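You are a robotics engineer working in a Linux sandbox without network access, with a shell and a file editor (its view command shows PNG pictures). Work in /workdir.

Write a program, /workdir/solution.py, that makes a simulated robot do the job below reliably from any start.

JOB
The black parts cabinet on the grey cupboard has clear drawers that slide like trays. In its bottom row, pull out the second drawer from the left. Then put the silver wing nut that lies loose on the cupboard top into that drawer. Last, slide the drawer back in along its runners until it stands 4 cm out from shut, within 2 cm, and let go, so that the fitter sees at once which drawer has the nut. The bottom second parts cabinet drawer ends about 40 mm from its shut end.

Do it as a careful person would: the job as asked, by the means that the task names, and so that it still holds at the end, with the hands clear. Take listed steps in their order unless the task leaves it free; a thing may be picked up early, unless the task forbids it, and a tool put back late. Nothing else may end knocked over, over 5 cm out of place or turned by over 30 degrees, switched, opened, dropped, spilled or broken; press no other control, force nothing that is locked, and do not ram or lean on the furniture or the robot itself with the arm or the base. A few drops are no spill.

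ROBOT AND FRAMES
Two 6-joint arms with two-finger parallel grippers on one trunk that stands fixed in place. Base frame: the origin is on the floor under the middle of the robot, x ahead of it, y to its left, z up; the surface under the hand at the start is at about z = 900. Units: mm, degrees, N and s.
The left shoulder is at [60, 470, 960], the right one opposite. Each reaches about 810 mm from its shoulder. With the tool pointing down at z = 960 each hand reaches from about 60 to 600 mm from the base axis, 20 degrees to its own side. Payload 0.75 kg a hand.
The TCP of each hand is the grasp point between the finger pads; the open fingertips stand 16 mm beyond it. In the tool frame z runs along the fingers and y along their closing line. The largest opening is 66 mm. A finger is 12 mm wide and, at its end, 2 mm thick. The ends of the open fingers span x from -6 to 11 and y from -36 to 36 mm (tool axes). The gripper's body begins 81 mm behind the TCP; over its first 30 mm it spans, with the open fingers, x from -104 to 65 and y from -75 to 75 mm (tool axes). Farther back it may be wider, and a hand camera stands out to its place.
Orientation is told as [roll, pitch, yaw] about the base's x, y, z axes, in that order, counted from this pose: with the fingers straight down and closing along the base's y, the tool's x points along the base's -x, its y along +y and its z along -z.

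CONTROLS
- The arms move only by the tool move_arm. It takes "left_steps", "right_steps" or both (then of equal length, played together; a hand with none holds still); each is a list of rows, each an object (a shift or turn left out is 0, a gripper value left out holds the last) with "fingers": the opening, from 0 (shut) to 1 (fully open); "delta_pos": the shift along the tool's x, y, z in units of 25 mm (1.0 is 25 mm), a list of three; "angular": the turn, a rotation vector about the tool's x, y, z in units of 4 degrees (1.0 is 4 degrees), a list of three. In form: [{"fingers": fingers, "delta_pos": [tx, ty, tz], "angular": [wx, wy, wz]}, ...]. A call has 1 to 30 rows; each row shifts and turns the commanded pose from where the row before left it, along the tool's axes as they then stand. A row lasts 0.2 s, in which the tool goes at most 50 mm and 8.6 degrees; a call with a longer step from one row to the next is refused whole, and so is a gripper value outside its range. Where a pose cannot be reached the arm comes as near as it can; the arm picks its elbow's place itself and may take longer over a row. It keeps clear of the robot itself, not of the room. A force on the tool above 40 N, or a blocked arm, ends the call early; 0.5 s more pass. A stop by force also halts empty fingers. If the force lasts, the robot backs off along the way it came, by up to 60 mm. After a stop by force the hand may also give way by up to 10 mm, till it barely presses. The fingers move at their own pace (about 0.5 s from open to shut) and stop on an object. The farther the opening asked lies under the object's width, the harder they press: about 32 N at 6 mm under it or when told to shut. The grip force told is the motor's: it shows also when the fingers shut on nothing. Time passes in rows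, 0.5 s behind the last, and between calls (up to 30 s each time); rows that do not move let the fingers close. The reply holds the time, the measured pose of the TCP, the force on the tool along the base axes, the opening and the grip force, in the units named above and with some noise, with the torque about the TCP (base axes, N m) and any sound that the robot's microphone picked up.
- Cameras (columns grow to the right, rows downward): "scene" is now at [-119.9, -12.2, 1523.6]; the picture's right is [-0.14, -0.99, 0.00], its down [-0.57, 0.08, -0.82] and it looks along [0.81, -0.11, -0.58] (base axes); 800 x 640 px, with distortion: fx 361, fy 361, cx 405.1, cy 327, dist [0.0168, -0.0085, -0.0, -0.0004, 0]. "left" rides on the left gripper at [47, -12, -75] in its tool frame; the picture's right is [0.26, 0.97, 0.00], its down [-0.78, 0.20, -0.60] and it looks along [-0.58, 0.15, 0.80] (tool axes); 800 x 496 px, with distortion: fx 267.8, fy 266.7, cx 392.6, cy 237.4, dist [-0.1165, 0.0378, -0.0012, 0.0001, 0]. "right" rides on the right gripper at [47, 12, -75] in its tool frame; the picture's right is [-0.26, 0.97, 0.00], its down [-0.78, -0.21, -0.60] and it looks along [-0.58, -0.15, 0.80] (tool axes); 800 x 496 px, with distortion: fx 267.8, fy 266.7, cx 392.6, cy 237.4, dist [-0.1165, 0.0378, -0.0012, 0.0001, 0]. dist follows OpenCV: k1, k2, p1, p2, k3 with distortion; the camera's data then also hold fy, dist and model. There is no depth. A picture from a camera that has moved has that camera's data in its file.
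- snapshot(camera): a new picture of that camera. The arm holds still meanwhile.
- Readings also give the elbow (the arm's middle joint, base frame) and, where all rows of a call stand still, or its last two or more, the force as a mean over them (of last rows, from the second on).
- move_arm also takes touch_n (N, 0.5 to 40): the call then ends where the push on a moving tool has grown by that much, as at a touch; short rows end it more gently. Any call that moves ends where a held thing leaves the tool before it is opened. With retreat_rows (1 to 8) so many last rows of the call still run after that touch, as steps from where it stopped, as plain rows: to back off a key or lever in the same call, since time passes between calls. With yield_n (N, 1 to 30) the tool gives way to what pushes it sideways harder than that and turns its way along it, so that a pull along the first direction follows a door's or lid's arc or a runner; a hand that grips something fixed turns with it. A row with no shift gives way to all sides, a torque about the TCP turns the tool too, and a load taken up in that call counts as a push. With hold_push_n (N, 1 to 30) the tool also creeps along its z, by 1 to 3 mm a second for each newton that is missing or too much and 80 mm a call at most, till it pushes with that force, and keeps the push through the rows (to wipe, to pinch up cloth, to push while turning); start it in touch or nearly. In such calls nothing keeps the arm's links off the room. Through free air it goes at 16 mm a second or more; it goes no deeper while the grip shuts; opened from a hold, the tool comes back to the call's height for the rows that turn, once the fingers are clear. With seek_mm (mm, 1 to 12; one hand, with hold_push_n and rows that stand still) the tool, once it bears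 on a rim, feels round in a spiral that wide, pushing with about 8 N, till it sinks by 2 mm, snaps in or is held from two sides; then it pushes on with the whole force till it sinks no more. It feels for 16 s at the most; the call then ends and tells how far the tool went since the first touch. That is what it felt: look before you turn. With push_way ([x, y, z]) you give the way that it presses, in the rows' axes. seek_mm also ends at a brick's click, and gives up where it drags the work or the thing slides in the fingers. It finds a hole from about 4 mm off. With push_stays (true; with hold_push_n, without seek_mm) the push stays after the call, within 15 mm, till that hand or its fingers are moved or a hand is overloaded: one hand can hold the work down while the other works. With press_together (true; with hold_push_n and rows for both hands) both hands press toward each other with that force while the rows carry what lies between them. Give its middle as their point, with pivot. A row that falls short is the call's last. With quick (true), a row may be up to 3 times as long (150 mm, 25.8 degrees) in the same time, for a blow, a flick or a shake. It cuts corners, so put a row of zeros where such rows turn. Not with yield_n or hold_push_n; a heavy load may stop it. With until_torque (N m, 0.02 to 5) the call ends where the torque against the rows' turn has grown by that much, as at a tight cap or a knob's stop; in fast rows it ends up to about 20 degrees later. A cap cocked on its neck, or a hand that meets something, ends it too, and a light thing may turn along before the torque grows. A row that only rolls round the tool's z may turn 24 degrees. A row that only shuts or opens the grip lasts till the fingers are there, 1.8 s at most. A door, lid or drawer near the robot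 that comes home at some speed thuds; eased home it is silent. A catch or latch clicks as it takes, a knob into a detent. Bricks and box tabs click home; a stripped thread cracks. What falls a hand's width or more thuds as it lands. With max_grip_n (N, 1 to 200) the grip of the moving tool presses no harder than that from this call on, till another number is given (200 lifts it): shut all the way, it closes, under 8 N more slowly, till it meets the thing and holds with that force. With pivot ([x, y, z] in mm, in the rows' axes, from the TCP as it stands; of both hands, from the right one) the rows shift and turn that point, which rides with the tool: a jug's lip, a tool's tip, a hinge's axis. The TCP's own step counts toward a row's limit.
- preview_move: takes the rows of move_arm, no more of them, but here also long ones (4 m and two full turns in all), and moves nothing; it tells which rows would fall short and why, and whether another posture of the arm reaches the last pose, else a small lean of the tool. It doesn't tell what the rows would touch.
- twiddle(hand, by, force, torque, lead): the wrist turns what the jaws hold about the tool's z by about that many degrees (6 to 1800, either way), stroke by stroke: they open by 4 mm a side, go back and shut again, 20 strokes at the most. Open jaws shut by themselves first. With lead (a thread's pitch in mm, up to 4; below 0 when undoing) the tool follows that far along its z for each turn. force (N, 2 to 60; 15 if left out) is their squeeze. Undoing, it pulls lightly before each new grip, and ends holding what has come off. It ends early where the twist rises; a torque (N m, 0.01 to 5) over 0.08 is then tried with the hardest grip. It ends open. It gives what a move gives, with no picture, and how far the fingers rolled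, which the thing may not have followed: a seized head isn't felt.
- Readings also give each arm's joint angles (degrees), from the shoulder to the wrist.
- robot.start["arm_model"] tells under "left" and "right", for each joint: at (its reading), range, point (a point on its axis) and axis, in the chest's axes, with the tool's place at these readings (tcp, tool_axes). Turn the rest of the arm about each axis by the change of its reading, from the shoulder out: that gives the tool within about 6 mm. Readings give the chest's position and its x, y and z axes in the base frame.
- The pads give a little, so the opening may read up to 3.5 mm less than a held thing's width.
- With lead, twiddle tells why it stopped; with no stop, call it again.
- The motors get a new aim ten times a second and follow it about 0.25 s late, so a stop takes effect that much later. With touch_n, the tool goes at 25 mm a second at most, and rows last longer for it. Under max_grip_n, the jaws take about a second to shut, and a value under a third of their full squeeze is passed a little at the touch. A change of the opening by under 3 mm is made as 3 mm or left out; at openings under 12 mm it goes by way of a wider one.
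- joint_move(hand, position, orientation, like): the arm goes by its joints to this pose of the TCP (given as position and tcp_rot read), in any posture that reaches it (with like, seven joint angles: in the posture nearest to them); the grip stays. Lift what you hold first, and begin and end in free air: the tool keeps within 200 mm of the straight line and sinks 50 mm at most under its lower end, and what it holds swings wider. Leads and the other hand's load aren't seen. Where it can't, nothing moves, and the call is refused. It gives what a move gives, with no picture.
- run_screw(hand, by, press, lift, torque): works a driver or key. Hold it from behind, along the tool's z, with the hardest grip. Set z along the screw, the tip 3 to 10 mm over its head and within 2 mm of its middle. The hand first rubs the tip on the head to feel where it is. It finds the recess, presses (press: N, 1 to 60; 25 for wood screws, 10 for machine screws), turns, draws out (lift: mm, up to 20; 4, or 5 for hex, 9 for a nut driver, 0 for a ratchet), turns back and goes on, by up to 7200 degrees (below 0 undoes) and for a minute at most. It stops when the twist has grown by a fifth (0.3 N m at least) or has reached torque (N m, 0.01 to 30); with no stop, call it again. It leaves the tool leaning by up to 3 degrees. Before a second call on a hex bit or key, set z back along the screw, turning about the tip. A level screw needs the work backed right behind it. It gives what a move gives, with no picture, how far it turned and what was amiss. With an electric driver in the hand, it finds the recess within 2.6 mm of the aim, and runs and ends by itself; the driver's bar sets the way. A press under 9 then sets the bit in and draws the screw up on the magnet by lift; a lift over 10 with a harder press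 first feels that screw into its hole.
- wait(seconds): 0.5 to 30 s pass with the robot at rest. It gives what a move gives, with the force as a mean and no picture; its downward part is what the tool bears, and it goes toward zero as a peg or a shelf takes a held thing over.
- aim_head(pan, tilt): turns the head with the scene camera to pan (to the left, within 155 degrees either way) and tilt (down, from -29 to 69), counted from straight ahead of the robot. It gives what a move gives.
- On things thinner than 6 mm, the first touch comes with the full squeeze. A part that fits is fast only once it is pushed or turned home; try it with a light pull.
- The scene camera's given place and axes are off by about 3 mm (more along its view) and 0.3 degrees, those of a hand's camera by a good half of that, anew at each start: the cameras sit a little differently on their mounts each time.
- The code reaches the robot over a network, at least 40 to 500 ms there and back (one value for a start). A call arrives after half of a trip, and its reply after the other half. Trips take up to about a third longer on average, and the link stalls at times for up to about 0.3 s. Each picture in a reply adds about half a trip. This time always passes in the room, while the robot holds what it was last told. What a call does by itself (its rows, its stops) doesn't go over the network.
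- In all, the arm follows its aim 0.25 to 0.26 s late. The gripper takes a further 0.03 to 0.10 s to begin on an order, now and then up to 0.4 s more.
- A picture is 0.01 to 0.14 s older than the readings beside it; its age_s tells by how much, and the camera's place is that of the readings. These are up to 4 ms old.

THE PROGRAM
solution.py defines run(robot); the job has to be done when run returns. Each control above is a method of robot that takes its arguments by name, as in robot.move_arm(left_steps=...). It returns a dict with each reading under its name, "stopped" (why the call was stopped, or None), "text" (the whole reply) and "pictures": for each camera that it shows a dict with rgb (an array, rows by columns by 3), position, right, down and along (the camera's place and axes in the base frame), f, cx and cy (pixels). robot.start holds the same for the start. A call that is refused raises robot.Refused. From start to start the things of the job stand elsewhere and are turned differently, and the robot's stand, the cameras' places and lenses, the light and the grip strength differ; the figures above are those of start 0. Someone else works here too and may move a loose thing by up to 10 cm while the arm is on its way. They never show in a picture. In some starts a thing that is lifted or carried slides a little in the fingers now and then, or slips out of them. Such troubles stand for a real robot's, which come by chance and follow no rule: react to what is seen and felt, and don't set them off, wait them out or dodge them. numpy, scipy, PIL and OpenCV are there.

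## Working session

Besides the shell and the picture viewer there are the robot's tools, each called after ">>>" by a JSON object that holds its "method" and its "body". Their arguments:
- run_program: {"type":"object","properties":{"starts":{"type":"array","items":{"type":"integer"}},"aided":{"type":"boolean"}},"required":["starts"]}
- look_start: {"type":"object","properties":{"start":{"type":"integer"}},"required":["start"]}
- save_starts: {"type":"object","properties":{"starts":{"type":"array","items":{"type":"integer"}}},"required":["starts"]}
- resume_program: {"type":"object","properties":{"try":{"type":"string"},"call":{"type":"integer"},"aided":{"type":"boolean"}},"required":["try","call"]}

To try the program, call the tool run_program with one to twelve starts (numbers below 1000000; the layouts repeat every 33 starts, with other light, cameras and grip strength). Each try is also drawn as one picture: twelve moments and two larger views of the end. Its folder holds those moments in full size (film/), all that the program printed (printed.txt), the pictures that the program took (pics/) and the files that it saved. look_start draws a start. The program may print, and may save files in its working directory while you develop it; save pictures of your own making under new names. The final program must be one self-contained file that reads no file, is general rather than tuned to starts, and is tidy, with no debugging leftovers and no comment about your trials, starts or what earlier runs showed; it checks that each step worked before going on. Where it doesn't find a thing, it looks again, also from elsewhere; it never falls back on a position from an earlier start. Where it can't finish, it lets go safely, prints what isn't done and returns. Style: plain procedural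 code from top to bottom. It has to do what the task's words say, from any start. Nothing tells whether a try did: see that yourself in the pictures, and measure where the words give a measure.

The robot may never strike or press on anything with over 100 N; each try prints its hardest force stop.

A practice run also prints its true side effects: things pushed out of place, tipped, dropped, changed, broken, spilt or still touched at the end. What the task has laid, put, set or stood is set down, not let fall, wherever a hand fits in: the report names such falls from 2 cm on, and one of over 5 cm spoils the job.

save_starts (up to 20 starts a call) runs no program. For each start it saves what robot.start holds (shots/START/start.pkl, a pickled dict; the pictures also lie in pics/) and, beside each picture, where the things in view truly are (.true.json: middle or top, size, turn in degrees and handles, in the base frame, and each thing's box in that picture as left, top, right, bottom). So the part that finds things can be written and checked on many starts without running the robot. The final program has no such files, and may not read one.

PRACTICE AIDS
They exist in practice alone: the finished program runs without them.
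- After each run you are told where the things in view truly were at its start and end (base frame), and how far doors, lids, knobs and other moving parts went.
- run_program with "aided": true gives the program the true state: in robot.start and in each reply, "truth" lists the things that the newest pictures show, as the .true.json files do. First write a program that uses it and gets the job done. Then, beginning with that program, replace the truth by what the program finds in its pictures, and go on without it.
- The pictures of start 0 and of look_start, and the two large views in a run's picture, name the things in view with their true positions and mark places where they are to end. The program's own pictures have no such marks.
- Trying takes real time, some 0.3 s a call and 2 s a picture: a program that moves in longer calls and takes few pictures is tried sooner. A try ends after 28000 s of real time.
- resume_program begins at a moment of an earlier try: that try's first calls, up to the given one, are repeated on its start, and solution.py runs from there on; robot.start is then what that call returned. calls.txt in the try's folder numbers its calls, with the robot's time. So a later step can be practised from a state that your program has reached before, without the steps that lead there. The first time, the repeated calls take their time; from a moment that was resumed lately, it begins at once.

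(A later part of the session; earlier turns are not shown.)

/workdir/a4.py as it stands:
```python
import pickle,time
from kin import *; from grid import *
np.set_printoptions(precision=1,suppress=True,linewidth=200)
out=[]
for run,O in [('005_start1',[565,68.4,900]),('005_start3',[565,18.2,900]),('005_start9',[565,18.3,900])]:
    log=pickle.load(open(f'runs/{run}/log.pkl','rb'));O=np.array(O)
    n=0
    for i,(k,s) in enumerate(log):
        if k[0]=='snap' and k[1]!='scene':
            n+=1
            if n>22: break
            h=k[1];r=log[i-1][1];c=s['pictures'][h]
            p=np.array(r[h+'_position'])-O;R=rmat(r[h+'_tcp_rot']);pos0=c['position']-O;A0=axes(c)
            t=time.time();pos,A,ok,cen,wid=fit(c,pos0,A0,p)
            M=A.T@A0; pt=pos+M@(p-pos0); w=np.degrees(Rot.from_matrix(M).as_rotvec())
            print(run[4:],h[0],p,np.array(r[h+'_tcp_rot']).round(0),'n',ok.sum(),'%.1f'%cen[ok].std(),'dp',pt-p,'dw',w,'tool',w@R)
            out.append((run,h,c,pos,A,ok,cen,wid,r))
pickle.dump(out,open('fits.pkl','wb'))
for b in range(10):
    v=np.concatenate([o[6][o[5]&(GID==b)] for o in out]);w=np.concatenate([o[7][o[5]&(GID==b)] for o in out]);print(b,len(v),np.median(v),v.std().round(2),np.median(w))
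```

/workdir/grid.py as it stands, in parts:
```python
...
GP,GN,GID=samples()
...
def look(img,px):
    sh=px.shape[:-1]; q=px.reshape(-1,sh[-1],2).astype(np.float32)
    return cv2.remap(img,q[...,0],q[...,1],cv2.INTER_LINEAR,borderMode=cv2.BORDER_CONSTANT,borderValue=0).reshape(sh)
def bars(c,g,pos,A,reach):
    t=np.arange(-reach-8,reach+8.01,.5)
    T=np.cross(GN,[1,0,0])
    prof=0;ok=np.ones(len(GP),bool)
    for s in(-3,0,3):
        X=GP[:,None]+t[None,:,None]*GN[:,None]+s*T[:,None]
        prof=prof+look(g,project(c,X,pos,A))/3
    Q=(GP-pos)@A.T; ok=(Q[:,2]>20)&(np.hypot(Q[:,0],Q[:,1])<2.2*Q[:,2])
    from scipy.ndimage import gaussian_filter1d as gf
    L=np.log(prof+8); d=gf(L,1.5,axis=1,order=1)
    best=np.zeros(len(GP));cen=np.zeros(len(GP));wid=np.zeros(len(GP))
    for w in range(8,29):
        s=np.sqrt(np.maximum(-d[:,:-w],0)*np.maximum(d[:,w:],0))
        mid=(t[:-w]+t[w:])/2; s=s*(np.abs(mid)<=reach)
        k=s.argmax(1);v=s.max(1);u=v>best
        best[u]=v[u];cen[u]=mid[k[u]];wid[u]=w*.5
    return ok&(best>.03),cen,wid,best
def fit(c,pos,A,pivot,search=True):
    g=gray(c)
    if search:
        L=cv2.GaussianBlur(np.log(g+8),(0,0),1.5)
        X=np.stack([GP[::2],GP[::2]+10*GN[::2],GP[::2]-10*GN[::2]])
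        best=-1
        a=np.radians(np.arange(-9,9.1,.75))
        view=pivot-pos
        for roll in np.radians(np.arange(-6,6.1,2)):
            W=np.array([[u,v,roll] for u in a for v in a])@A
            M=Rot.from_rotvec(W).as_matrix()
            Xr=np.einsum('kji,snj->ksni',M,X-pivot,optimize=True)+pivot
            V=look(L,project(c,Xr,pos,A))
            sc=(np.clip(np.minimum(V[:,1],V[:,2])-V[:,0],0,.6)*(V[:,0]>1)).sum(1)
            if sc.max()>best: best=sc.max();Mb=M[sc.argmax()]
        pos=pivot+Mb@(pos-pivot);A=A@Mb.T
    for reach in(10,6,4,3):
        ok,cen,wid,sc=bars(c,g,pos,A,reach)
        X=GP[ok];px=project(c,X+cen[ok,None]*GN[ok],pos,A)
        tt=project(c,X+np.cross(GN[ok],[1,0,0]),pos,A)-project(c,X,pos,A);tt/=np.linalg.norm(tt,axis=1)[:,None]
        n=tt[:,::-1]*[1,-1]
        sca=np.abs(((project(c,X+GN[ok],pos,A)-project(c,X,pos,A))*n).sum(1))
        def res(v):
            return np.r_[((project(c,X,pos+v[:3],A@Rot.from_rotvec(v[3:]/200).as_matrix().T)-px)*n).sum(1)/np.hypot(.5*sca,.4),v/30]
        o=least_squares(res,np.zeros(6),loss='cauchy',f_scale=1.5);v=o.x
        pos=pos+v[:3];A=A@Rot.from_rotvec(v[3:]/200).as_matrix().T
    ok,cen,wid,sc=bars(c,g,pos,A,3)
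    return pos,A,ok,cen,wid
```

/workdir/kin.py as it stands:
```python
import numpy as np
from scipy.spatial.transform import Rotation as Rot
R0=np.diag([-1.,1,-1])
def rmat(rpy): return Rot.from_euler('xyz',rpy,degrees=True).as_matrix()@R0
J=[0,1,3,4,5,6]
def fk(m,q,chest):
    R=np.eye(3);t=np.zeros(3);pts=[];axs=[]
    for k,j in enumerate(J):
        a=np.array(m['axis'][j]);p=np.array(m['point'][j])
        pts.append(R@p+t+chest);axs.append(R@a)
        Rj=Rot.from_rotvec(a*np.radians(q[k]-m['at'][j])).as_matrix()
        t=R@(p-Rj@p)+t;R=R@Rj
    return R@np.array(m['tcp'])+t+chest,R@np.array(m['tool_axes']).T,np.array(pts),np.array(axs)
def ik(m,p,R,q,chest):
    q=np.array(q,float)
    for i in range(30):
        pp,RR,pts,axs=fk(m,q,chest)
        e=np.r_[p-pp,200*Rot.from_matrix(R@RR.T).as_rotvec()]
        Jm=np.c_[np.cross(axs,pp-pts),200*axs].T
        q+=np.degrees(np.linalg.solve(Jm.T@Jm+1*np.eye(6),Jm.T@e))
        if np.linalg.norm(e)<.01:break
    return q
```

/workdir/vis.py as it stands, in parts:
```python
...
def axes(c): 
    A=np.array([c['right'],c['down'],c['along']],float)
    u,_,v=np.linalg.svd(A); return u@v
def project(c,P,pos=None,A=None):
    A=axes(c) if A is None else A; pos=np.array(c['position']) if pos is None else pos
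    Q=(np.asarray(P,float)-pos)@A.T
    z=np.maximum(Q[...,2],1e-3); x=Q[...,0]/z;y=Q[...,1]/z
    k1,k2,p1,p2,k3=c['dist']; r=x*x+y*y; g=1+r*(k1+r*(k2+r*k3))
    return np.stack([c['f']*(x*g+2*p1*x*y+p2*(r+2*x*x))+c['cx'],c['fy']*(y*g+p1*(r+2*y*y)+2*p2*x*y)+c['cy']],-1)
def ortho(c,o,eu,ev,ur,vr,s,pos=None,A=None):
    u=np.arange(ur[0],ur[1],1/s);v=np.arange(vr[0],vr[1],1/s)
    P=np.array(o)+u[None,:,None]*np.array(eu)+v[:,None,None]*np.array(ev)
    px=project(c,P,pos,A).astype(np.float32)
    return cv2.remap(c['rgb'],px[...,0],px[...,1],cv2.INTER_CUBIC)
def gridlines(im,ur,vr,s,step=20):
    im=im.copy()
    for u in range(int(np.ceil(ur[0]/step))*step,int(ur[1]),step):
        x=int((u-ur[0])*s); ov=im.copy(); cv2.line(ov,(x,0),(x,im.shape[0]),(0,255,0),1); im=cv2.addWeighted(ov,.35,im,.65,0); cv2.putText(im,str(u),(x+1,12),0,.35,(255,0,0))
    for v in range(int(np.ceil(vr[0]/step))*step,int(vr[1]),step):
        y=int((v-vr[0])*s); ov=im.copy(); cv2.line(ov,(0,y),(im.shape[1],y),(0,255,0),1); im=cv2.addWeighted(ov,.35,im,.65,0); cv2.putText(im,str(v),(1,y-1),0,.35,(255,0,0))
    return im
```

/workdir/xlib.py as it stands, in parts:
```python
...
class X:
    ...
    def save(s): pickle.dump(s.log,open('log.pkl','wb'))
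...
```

View /workdir/pics/z.png

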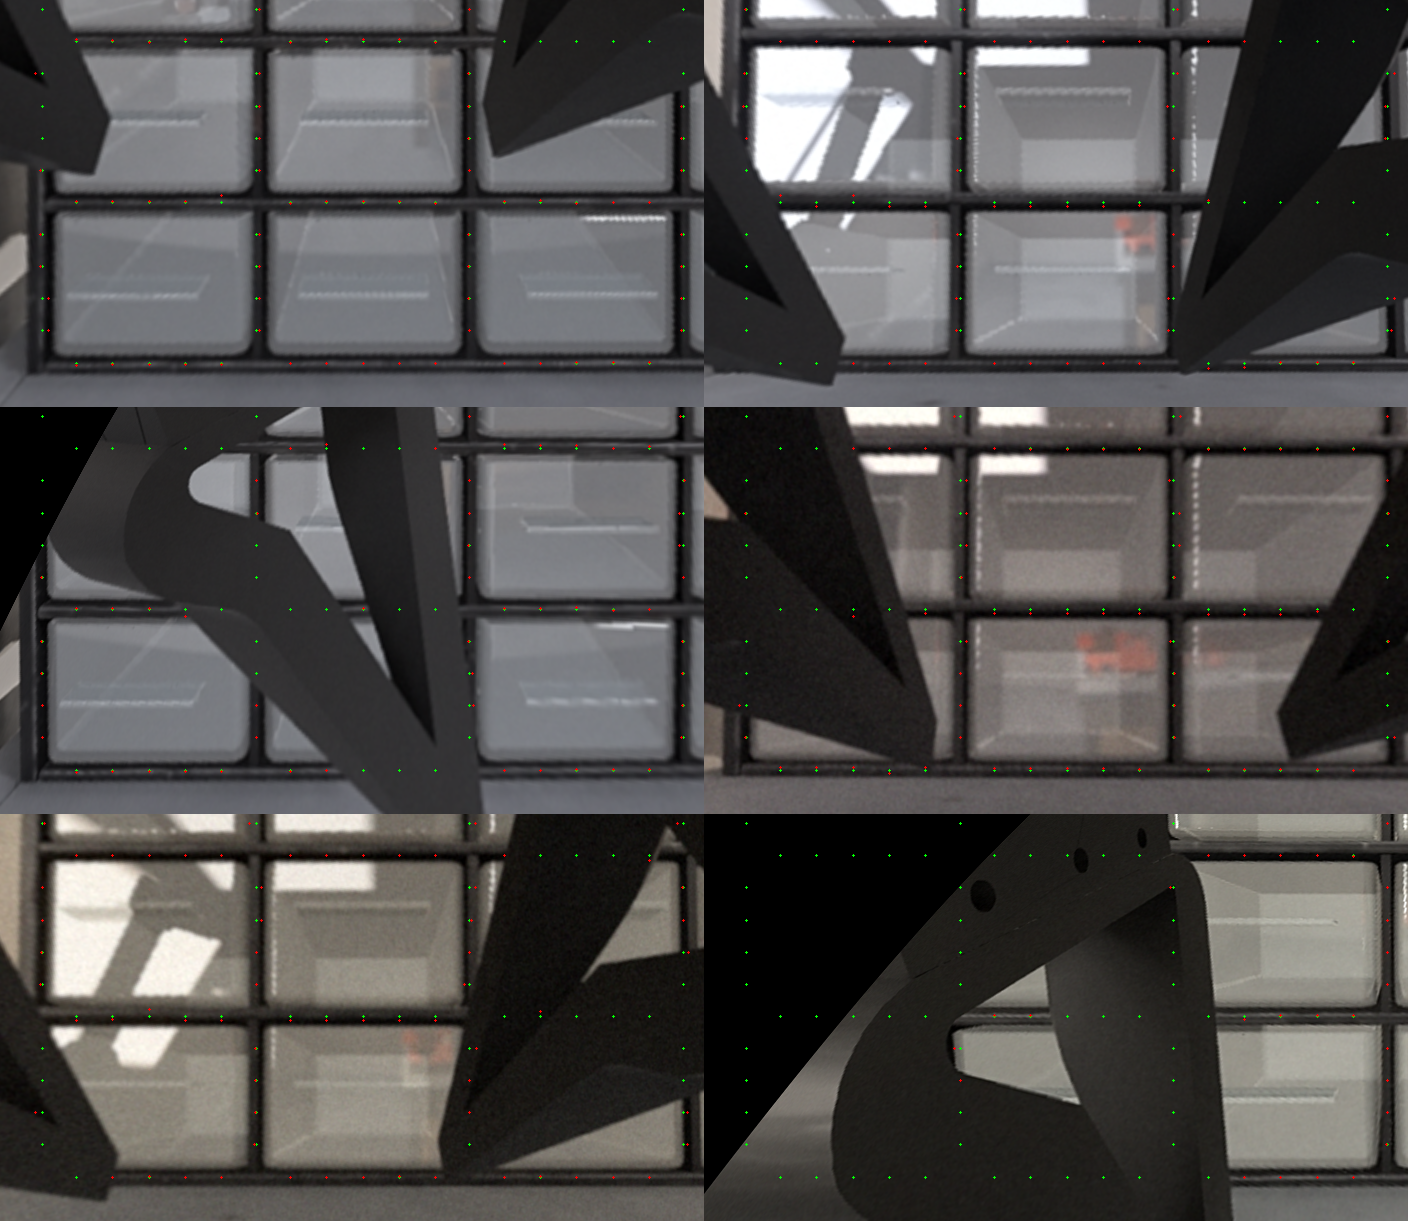

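```bash
cd /workdir; rm -f pics/z.png; python3 - <<'E'
s=open('grid.py').read()
a=s.index('def bars(');b=s.index('def fit(')
s=s[:a]+'''from scipy.ndimage import gaussian_filter1d as gf
BW=np.array([12,9,9,9,12,8,8,8,8,8.])
def bars(c,g,pos,A,reach):
    t=np.arange(-reach-12,reach+12.01,.25)
    T=np.cross(GN,[1,0,0])
    prof=0
    for s in(-3,0,3):
        X=GP[:,None]+t[None,:,None]*GN[:,None]+s*T[:,None]
        prof=prof+look(g,project(c,X,pos,A))/3
    Q=(GP-pos)@A.T; ok=(Q[:,2]>20)&(np.hypot(Q[:,0],Q[:,1])<2.2*Q[:,2])&(prof.min(1)>0)
    d=gf(prof,2.5,axis=1,order=1)
    n=len(GP);best=np.zeros(n);cen=np.zeros(n);wid=np.zeros(n);rows=np.arange(n)
    for w in range(22,60):
        s=np.sqrt(np.maximum(-d[:,:-w],0)*np.maximum(d[:,w:],0))
        mid=(t[:-w]+t[w:])/2; s=s*(np.abs(mid)<=reach)*(np.abs(w/4-BW[GID])<=2.5)[:,None]
        k=s.argmax(1);v=s.max(1);u=v>best
        best[u]=v[u];cen[u]=mid[k[u]];wid[u]=w/4
    rel=t[None]-cen[:,None]
    def mean(m): return (prof*m).sum(1)/np.maximum(m.sum(1),1)
    h=wid[:,None]/2
    dark=mean(np.abs(rel)<h-1);side=np.minimum(mean((rel>h+1)&(rel<h+4)),mean((-rel>h+1)&(-rel<h+4)))
    return ok&(side>1.35*dark+8)&(np.abs(cen)<reach-.1),cen,wid,best
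'''+s[b:]
open('grid.py','w').write(s)
E
python3 a4.py | awk 'NR%11==1||NR%11==3||NR%11==4||NR%11==0||NR%11==10||NR>66'
```

```text
start1 l [-162.3    5.2  174.9] [  1. -49.  -0.] n 133 0.9 dp [-3.6  0.6  0.6] dw [-2.6  2.   1. ] tool [ 0.9  2.1 -2.6]
start1 l [-64.4   1.5  73.4] [ -0. -60.   1.] n 73 0.9 dp [-5.8  3.3  1.7] dw [-2.7  2.8  1.3] tool [ 0.2  2.8 -3. ]
start1 l [-61.5  -1.3  63.8] [ -1. -60.   2.] n 68 0.8 dp [-4.7  3.3  0.6] dw [-2.6  2.4  1.6] tool [-0.2  2.4 -3. ]
start1 l [-179.   -61.6   54.1] [ -0. -20. -40.] n 60 0.9 dp [-6.8 -8.3  9.2] dw [-2.   2.4  3.5] tool [ 1.7  0.5 -4.3]
start1 l [-177.2  -60.8   60.5] [  0. -25.   0.] n 69 0.7 dp [-7.   2.2  1.2] dw [-2.5  1.3  0.3] tool [ 2.2  1.3 -1.4]
start1 r [-164.3  -19.6  171.7] [ -1. -49.   1.] n 135 1.0 dp [-9.9 12.2 10.4] dw [ 1.4 -3.4 -0.5] tool [-0.5 -3.3  1.4]
start1 r [-70.2 -20.1  70.7] [ -2. -59.   2.] n 96 0.8 dp [-16.   16.   13.2] dw [ 1.2 -1.6  1.4] tool [-1.7 -1.6  0.3]
start1 r [-69.5 -18.3  58.6] [ -1. -59.   1.] n 84 0.7 dp [-16.7  16.7  13.8] dw [ 1.4 -1.4  1.4] tool [-1.9 -1.4  0.4]
start1 r [-175.9  -85.    20.2] [ -5. -24.  42.] n 69 0.6 dp [-16.4  16.5  10.2] dw [ 0.3 -1.5 -1.2] tool [ 1.2 -1.2  0.9]
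start1 r [-172.8  -85.    26.2] [ -1. -32.   1.] n 66 0.7 dp [-14.4  15.4  15.8] dw [ 1.1 -0.5  0.9] tool [-1.4 -0.5 -0.2]
start3 l [-160.9    2.1  175.8] [ -0. -49.   0.] n 127 0.9 dp [ 5.4  8.9 -3.4] dw [-3.   3.1  3.7] tool [-0.8  3.1 -4.7]
start3 l [-63.    1.4  75.6] [ -0. -60.   0.] n 63 0.8 dp [ 4.7 11.7 -1.1] dw [-3.6  3.5  4.2] tool [-1.8  3.5 -5.2]
start3 l [-60.4  -1.3  65.9] [ -1. -60.   1.] n 62 1.0 dp [ 5.3 11.7 -2.1] dw [-3.5  3.   4.6] tool [-2.3  2.9 -5.4]
start3 l [-133.9  -90.1   59.7] [  0. -27. -38.] n 57 1.0 dp [1.2 0.  2.4] dw [-1.4  4.5  4.8] tool [ 1.3  2.7 -6.1]
start3 l [-133.3  -86.7   63.6] [ -3. -29. -13.] n 52 0.6 dp [ 0.7  6.1 -5.6] dw [-2.3  1.8  2.9] tool [ 0.9  1.  -3.9]
start3 r [-160.2   -3.9  176.9] [  1. -50.  -0.] n 124 1.0 dp [  4.7 -11.  -13.1] dw [-1.7  6.   1.3] tool [ 0.1  6.  -2.1]
start3 r [-60.8  -3.2  78.1] [  0. -60.  -0.] n 58 0.7 dp [  6.5 -21.6 -13.6] dw [-1.1  5.8 -0.7] tool [ 1.1  5.8 -0.6]
start3 r [-59.8  -0.8  67.5] [  2. -60.  -1.] n 62 0.8 dp [  6.5 -23.  -13.7] dw [-0.9  5.6 -0.2] tool [ 0.7  5.6 -0.7]
start3 r [-157.  -147.4   57.4] [  0. -21.  40.] n 80 1.0 dp [-5.8 -2.3  2.8] dw [ 2.6  3.4 -0.9] tool [-3.6  1.   2.3]
start3 r [-156.6 -149.2   61.8] [  1. -25.  -0.] n 44 0.6 dp [-4.3 -9.  -8.5] dw [1.3 3.8 0.4] tool [-1.3  3.8  0.2]
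start9 l [-162.8    3.2  176.5] [ -1. -50.   0.] n 133 1.0 dp [-8.7 -6.6  7.6] dw [ 1.7 -1.7 -3.8] tool [ 1.8 -1.7  3.8]
start9 l [-64.9   1.8  76.8] [ -1. -60.   1.] n 92 0.8 dp [-13.  -10.    8.6] dw [ 2.5 -0.1 -3.5] tool [ 1.8 -0.1  4. ]
start9 l [-62.7  -0.9  66.8] [ -2. -60.   2.] n 85 1.0 dp [-14.2 -10.    8.7] dw [ 2.5  0.2 -3.9] tool [2.1 0.2 4.1]
start9 l [-121.1  -59.8   56.7] [ -0. -23. -39.] n 63 0.8 dp [-7.3 -8.6  9.1] dw [ 0.7 -2.2 -2.4] tool [-0.9 -1.2  2.9]
start9 l [-119.5  -58.9   65.7] [ -3. -28.  -3.] n 58 0.7 dp [-9.3 -3.9  4.8] dw [ 0.3 -3.4 -4.7] tool [ 1.8 -3.2  4.5]
start9 r [-157.8   -3.4  174.5] [  0. -50.  -0.] n 136 1.0 dp [-5.1  3.5  3.1] dw [0.6 0.7 0.9] tool [-1.1  0.7 -0.2]
start9 r [-61.6  -1.8  74.3] [ -0. -60.   0.] n 81 0.7 dp [-8.1  2.5  3.5] dw [0.7 1.6 0.9] tool [-1.2  1.6  0.1]
start9 r [-60.1   0.9  65.5] [  1. -60.  -1.] n 77 0.8 dp [-9.   2.6  4.1] dw [0.6 2.  0.8] tool [-1.   2.1  0.2]
start9 r [-125.3  -75.2   53.9] [  0. -20.  40.] n 65 0.7 dp [-5.9  5.9  6.6] dw [ 0.9  0.2 -0.8] tool [-0.5 -0.4  1. ]
start9 r [-123.7  -76.5   60.2] [  0. -25.   0.] n 54 0.4 dp [-8.3  4.2 -0.8] dw [ 1.  -1.6  0.5] tool [-1.1 -1.6 -0.1]
0 277 0.5 0.74 12.75
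1 656 -0.5 0.81 7.5
2 698 0.25 0.98 7.25
3 466 0.125 1.02 7.75
4 257 -0.375 0.69 12.75
5 1111 0.0 0.31 8.75
6 829 0.0 0.8 9.25
7 739 0.0 0.92 8.0
8 534 -0.5 0.86 6.0
9 298 0.25 0.29 10.25
```

```bash
cd /workdir; cat > a6.py <<'E'
import pickle
from grid import *
np.set_printoptions(precision=2,suppress=True,linewidth=200)
F=pickle.load(open('fits.pkl','rb'))
# linearised: residual (mm in plane) = pose terms + bar offset + depth*slope + depth2*|slope|
rowsA=[];b=[];meta=[]
nF=len(F)
for f,(run,h,c,pos,A,ok,cen,wid,r) in enumerate(F):
    for X,N,i,ce,w in zip(GP[ok],GN[ok],GID[ok],cen[ok],wid[ok]):
        d=X-pos; sl=d@N/d[0]
        g=N-np.array([1,0,0])*sl
        a=np.zeros(nF*6+30)
        a[f*6:f*6+3]=g;a[f*6+3:f*6+6]=np.cross(d,g)/200
        a[nF*6+i]=1;a[nF*6+10+i]=-sl;a[nF*6+20+i]=abs(sl)
        rowsA.append(a);b.append(ce);meta.append((i,sl,w,f))
M=np.array(rowsA);b=np.array(b);meta=np.array(meta)
pr=np.r_[np.ones(nF*6)/30,1/np.array([3,.05,.05,.05,3,3,.05,.05,.05,3]),1/np.array([3,.1,.1,.1,3,3,3,3,3,3]),np.ones(10)/3]
w=np.ones(len(b))
for it in range(8):
    W=M*w[:,None]; x=np.linalg.solve(W.T@W+np.diag((pr*.4)**2),W.T@(b*w)); r=b-M@x; w=1/np.sqrt(1+(r/.5)**2)
print(x[nF*6:].reshape(3,10)); print('rms',1.48*np.median(np.abs(r)),r.std(),1.48*np.median(np.abs(b)))
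for i in range(10):
    m=meta[:,0]==i
    print(i,[('%.1f'%np.median(r[k]),'%.1f'%np.median(meta[k,2]),int(k.sum())) if k.sum()>8 else '' for k in[m&(meta[:,1]>lo)&(meta[:,1]<=hi) for lo,hi in zip([-9,-1,-.6,-.3,0,.3,.6,1],[-1,-.6,-.3,0,.3,.6,1,9])]])
E
python3 a6.py
```

```text
[[ 2.96 -0.03  0.02  0.01 -2.15  1.49  0.   -0.06  0.05  2.63]
 [-0.78 -0.   -0.08  0.09 -2.15 -2.77  0.01  2.5  -1.17 -1.44]
 [ 0.78  1.78  0.7  -3.03 -2.15 -2.77 -3.18  3.3   1.17  1.44]]
rms 0.26598389017724383 0.6951561216517212 0.5549999999999999
0 ['', '', '', '', '', ('0.0', '12.2', 49), ('-0.0', '12.8', 167), ('0.0', '13.8', 61)]
1 ['', '', '', '', ('-0.1', '7.2', 388), ('0.0', '7.8', 201), ('0.0', '7.8', 32), ('-0.0', '8.2', 35)]
2 ['', '', ('-0.2', '7.5', 112), ('0.1', '7.2', 444), ('-0.1', '7.0', 93), ('-0.1', '7.2', 21), ('0.2', '8.0', 28), '']
3 ['', ('-0.0', '8.0', 205), ('0.1', '7.8', 196), ('0.2', '6.8', 24), ('-0.2', '7.2', 37), '', '', '']
4 [('0.0', '13.0', 113), ('-0.0', '12.5', 126), ('0.1', '11.8', 9), ('0.4', '10.8', 9), '', '', '', '']
5 ['', ('0.0', '8.8', 450), ('-0.0', '8.8', 539), ('0.0', '8.2', 122), '', '', '', '']
6 ['', '', ('-0.1', '10.5', 331), ('0.2', '8.2', 371), ('-0.2', '8.0', 127), '', '', '']
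7 ['', '', '', ('0.1', '8.2', 249), ('-0.1', '8.0', 277), ('-0.0', '5.5', 203), ('0.7', '7.2', 10), '']
8 ['', '', '', '', ('0.0', '8.2', 222), ('-0.3', '5.5', 91), ('0.0', '5.5', 198), ('-0.0', '5.5', 23)]
9 ['', '', '', '', '', ('-0.0', '10.2', 105), ('0.1', '10.2', 111), ('-0.1', '10.0', 82)]
```

```bash
cd /workdir; cat > a7.py <<'E'
import pickle
from grid import *; from kin import *
np.set_printoptions(precision=1,suppress=True,linewidth=200)
F=pickle.load(open('fits.pkl','rb'))
OO={'005_start1':[565,68.4,900],'005_start3':[565,18.2,900],'005_start9':[565,18.3,900]}
D={}
for run,h,c,pos,A,ok,cen,wid,r in F: D.setdefault((run,h),[]).append((c,pos,A,ok,cen,r))
for (run,h),L in D.items():
    s=pickle.load(open(f'runs/{run}/log.pkl','rb'))[0][1];chest=np.array(s['chest position']);m=s['arm_model'][h];O=np.array(OO[run])
    Y=[];B=[];qp=None;S=[]
    sg=np.zeros(6)
    for c,pos,A,ok,cen,r in L:
        q=np.array(r[h+'_joint angles'])[J];p,R,pts,axs=fk(m,q,chest)
        p=np.array(r[h+'_position']);M=A.T@axes(c);pt=pos+O+M@(p-c['position'])
        Y.append(np.r_[pt-p,np.degrees(Rot.from_matrix(M).as_rotvec())*3.5])
        Jm=np.c_[np.cross(axs,p-pts)*np.pi/180,axs*3.5].T
        B.append(np.c_[Jm,np.eye(6)[:,:3]])
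    Y=np.array(Y);B=np.array(B)
    Mx=B.reshape(-1,9);x=np.linalg.solve(Mx.T@Mx+np.diag([.3]*6+[.3]*3),Mx.T@Y.ravel())
    res=Y-B@x
    print(run,h,x,'rms',res.std(0))
    if run!='005_start9': print(res.T[[0,1,2,4]])
E
python3 a7.py
```

```text
005_start1 left [-0.8 -0.8  1.3  2.5 -1.4  1.4 -4.3 -4.   6.8] rms [1.9 2.8 2.7 0.6 2.8 2.2]
[[ 1.8  0.4 -0.7  0.4 -4.1 -0.1  2.8  2.4 -0.5 -1.9 -1.7]
 [ 1.6  1.   1.2  0.9  0.2  0.8 -0.3 -1.6 -5.  -5.2  5.2]
 [-0.   2.9  1.3  0.2  4.4 -5.5  0.  -1.6  2.2  1.7 -3.5]
 [-0.4  2.6  1.7  0.3  4.7 -6.6 -0.8 -0.8  0.9  1.5 -2.2]]
005_start1 right [ 1.2 -0.   0.4 -2.1 -1.3  2.5 -9.   7.8  9.3] rms [2.8 2.2 2.2 0.5 3.  2.3]
[[ 4.1  0.2 -0.2 -0.6 -5.1  4.2  1.7  0.7 -2.3 -3.6 -1.8]
 [-2.6 -0.2 -2.4 -1.9  0.6 -1.9  1.5  2.9  3.8  2.4  0. ]
 [-3.1  1.1  0.   0.7  2.8  0.4 -3.  -1.2 -0.4  0.5  4.9]
 [-3.5  1.2  1.7  2.   4.8 -0.2 -3.3 -3.1 -2.2  0.1  5.3]]
005_start3 left [-1.1 -0.4  1.   2.9  0.7  3.6  1.7 -2.5  6.5] rms [1.7 2.2 2.5 0.7 2.9 1.8]
[[ 2.5  1.5  0.1  0.5 -3.3 -0.3  2.3  0.6 -0.8 -0.8 -1.8]
 [ 2.3  1.7  0.6  0.4  1.   0.8 -1.5 -1.6 -4.  -3.4  3. ]
 [ 0.1  2.6  2.   0.8  3.7 -2.5  0.  -0.4  1.2  0.5 -6.2]
 [ 0.1  2.2  2.6  0.9  4.2 -3.6  0.1  0.4  2.1  1.5 -6.7]]
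005_start3 right [-2.5 -0.2  0.5  6.4  0.  -4.6 -4.3 -1.   3.8] rms [1.9 2.4 2.  0.7 3.  1.8]
[[ 2.   1.1  0.2  0.  -4.6 -2.1  1.1  1.   0.2 -2.1  1.9]
 [-1.3 -2.5 -2.9 -3.7 -1.4  0.4  3.1  2.7  2.7  3.1 -0.4]
 [-0.6  2.3 -0.  -0.2  3.6 -1.9  0.7  0.4  0.6  0.6 -4.4]
 [ 0.2  3.   0.4  0.1  5.3 -6.9  1.2 -0.2  0.5  0.1 -3.8]]
005_start9 left [ 0.7 -0.6  1.4 -1.2 -2.2 -2.4 -6.  -0.7  7.9] rms [2.3 1.7 2.3 0.9 2.8 2. ]
005_start9 right [-0.  -0.4  1.   0.9 -1.3  0.2 -4.9  2.3  6.9] rms [2.3 1.4 2.5 0.4 3.5 0.9]
```

```bash
cd /workdir; rm -f pics/z.png; cat > a8.py <<'E'
import pickle
from grid import *
from PIL import Image
F=pickle.load(open('fits.pkl','rb'))
ims=[]
for i in [0,1,2,4,5,44,46,47,49]:
    run,h,c,pos,A,ok,cen,wid,r=F[i]
    s=4.5
    im=ortho(c,[-18,0,0],[0,-1,0],[0,0,-1],(-50,50),(-70,-20),s,pos,A).astype(float)
    lo,hi=np.percentile(im,[10,99.5]);im=np.clip((im-lo)/(hi-lo)*255,0,255).astype(np.uint8)
    im=gridlines(im,(-50,50),(-70,-20),s,10); cv2.putText(im,str(pos.round(0)),(200,215),0,.5,(255,255,0))
    ims.append(im)
Image.fromarray(np.vstack([np.hstack(ims[k:k+3]) for k in(0,3,6)])).save('pics/z.png')
E
python3 a8.py
```

```text
(no output)
```

View /workdir/pics/z.png

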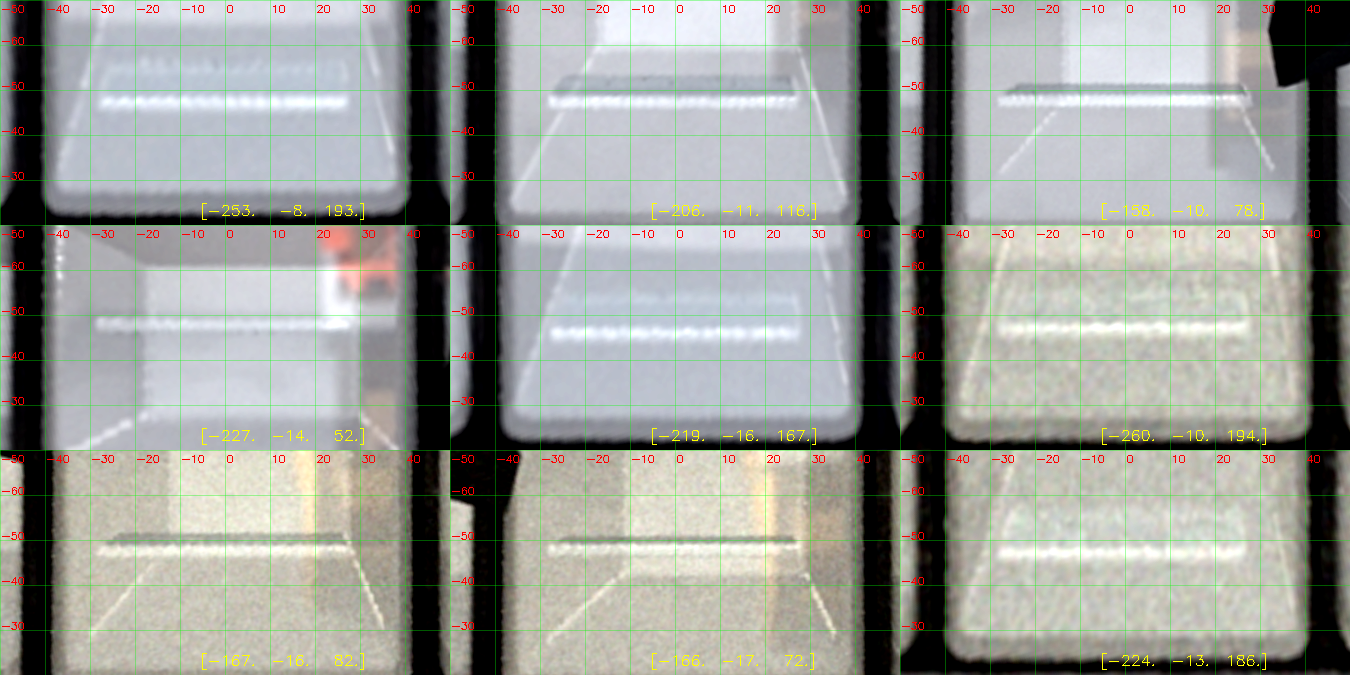

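```bash
cd /workdir; rm -f pics/z.png; cat > a9.py <<'E'
import pickle
from grid import *; from kin import *
from PIL import Image
ims=[]
for s in range(8):
    st=pickle.load(open(f'shots/{s}/start.pkl','rb'))
    for h in('left','right'):
        c=st['pictures'][h];p=np.array(st[h+'_position']);R=rmat(st[h+'_tcp_rot'])
        if s<3: print(h,((c['position']-p)@R).round(1),c['f'],c['cx'],c['cy'],(axes(c)@R)[2].round(3))
        im=ortho(c,p+16*R[:,2],R[:,1],-R[:,0],(-50,50),(-15,20),4)
        ims.append(gridlines(im,(-50,50),(-15,20),4,10))
Image.fromarray(np.vstack([np.hstack(ims[k:k+4]) for k in range(0,16,4)])).save('pics/z.png')
E
python3 a9.py
```

```text
left [ 46.8 -12.3 -75.6] 267.8 392.6 237.4 [-0.578  0.153  0.802]
right [ 47.6  12.3 -76. ] 267.8 392.6 237.4 [-0.578 -0.152  0.802]
left [ 47.8 -12.3 -75.5] 267.8 392.6 237.4 [-0.576  0.154  0.803]
right [ 47.2  12.3 -75.8] 267.8 392.6 237.4 [-0.577 -0.152  0.803]
left [ 47.3 -12.7 -75.8] 267.8 392.6 237.4 [-0.577  0.153  0.802]
right [ 46.5  12.5 -76.1] 267.8 392.6 237.4 [-0.577 -0.153  0.802]
```

View /workdir/pics/z.png

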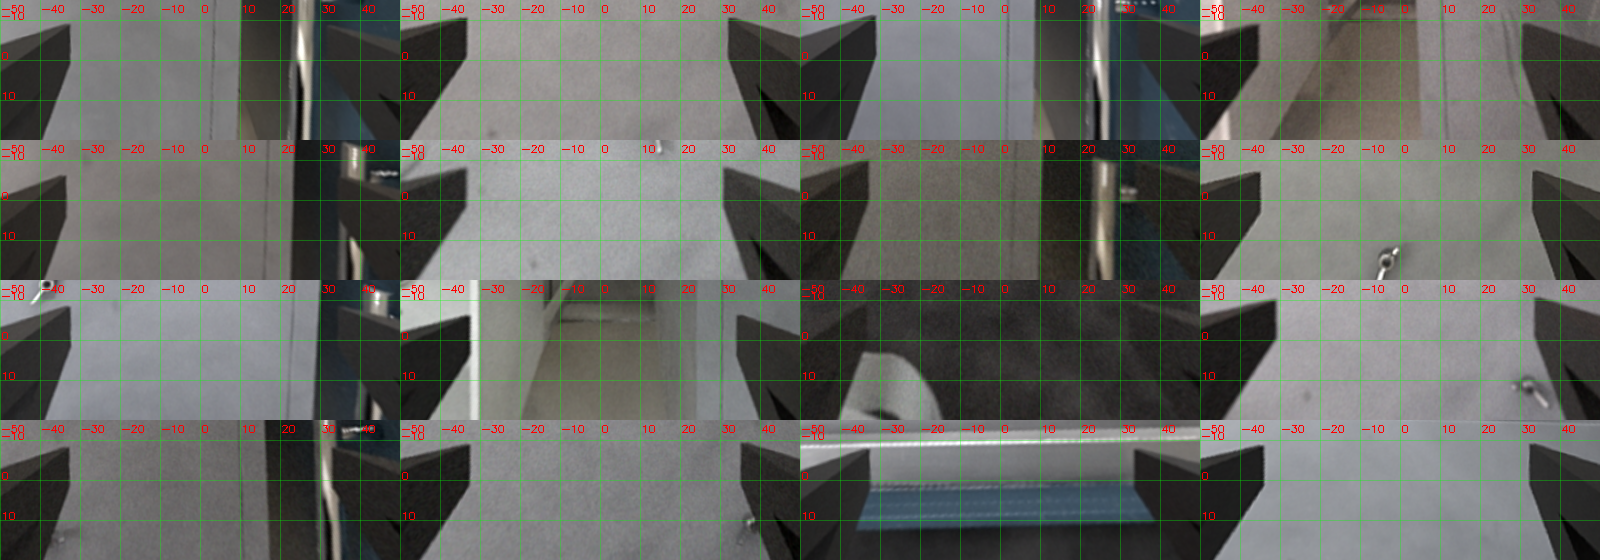

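```bash
cd /workdir; rm -f pics/z.png; cat > a10.py <<'E'
import pickle,json
from grid import *
from PIL import Image
ims=[];big=[]
for s in range(40):
    st=pickle.load(open(f'shots/{s}/start.pkl','rb'));T={}
    for c in ['scene','left','right']:
        for t in json.load(open(f'shots/{s}/pics/000_{c}.true.json'))['things']: T.setdefault(t['name'],t)
    c=st['pictures']['scene'];n=T['wing nut']['centre'];H=T['bottom second parts cabinet drawer']['handles'][0]
    ims.append(ortho(c,n,[0,-1,0],[-1,0,0],(-40,40),(-40,40),2))
    if s in(1,11,19,23): big.append(gridlines(ortho(c,[H[0]+10,H[1],900],[0,-1,0],[-1,0,0],(-250,550),(-50,400),1),(-250,550),(-50,400),1,100))
A=np.vstack([np.hstack(ims[k:k+10]) for k in range(0,40,10)])
B=np.vstack([np.hstack(big[:2]),np.hstack(big[2:])])
Image.fromarray(np.vstack([A,B])).save('pics/z.png')
E
python3 a10.py
```

```text
(no output)
```

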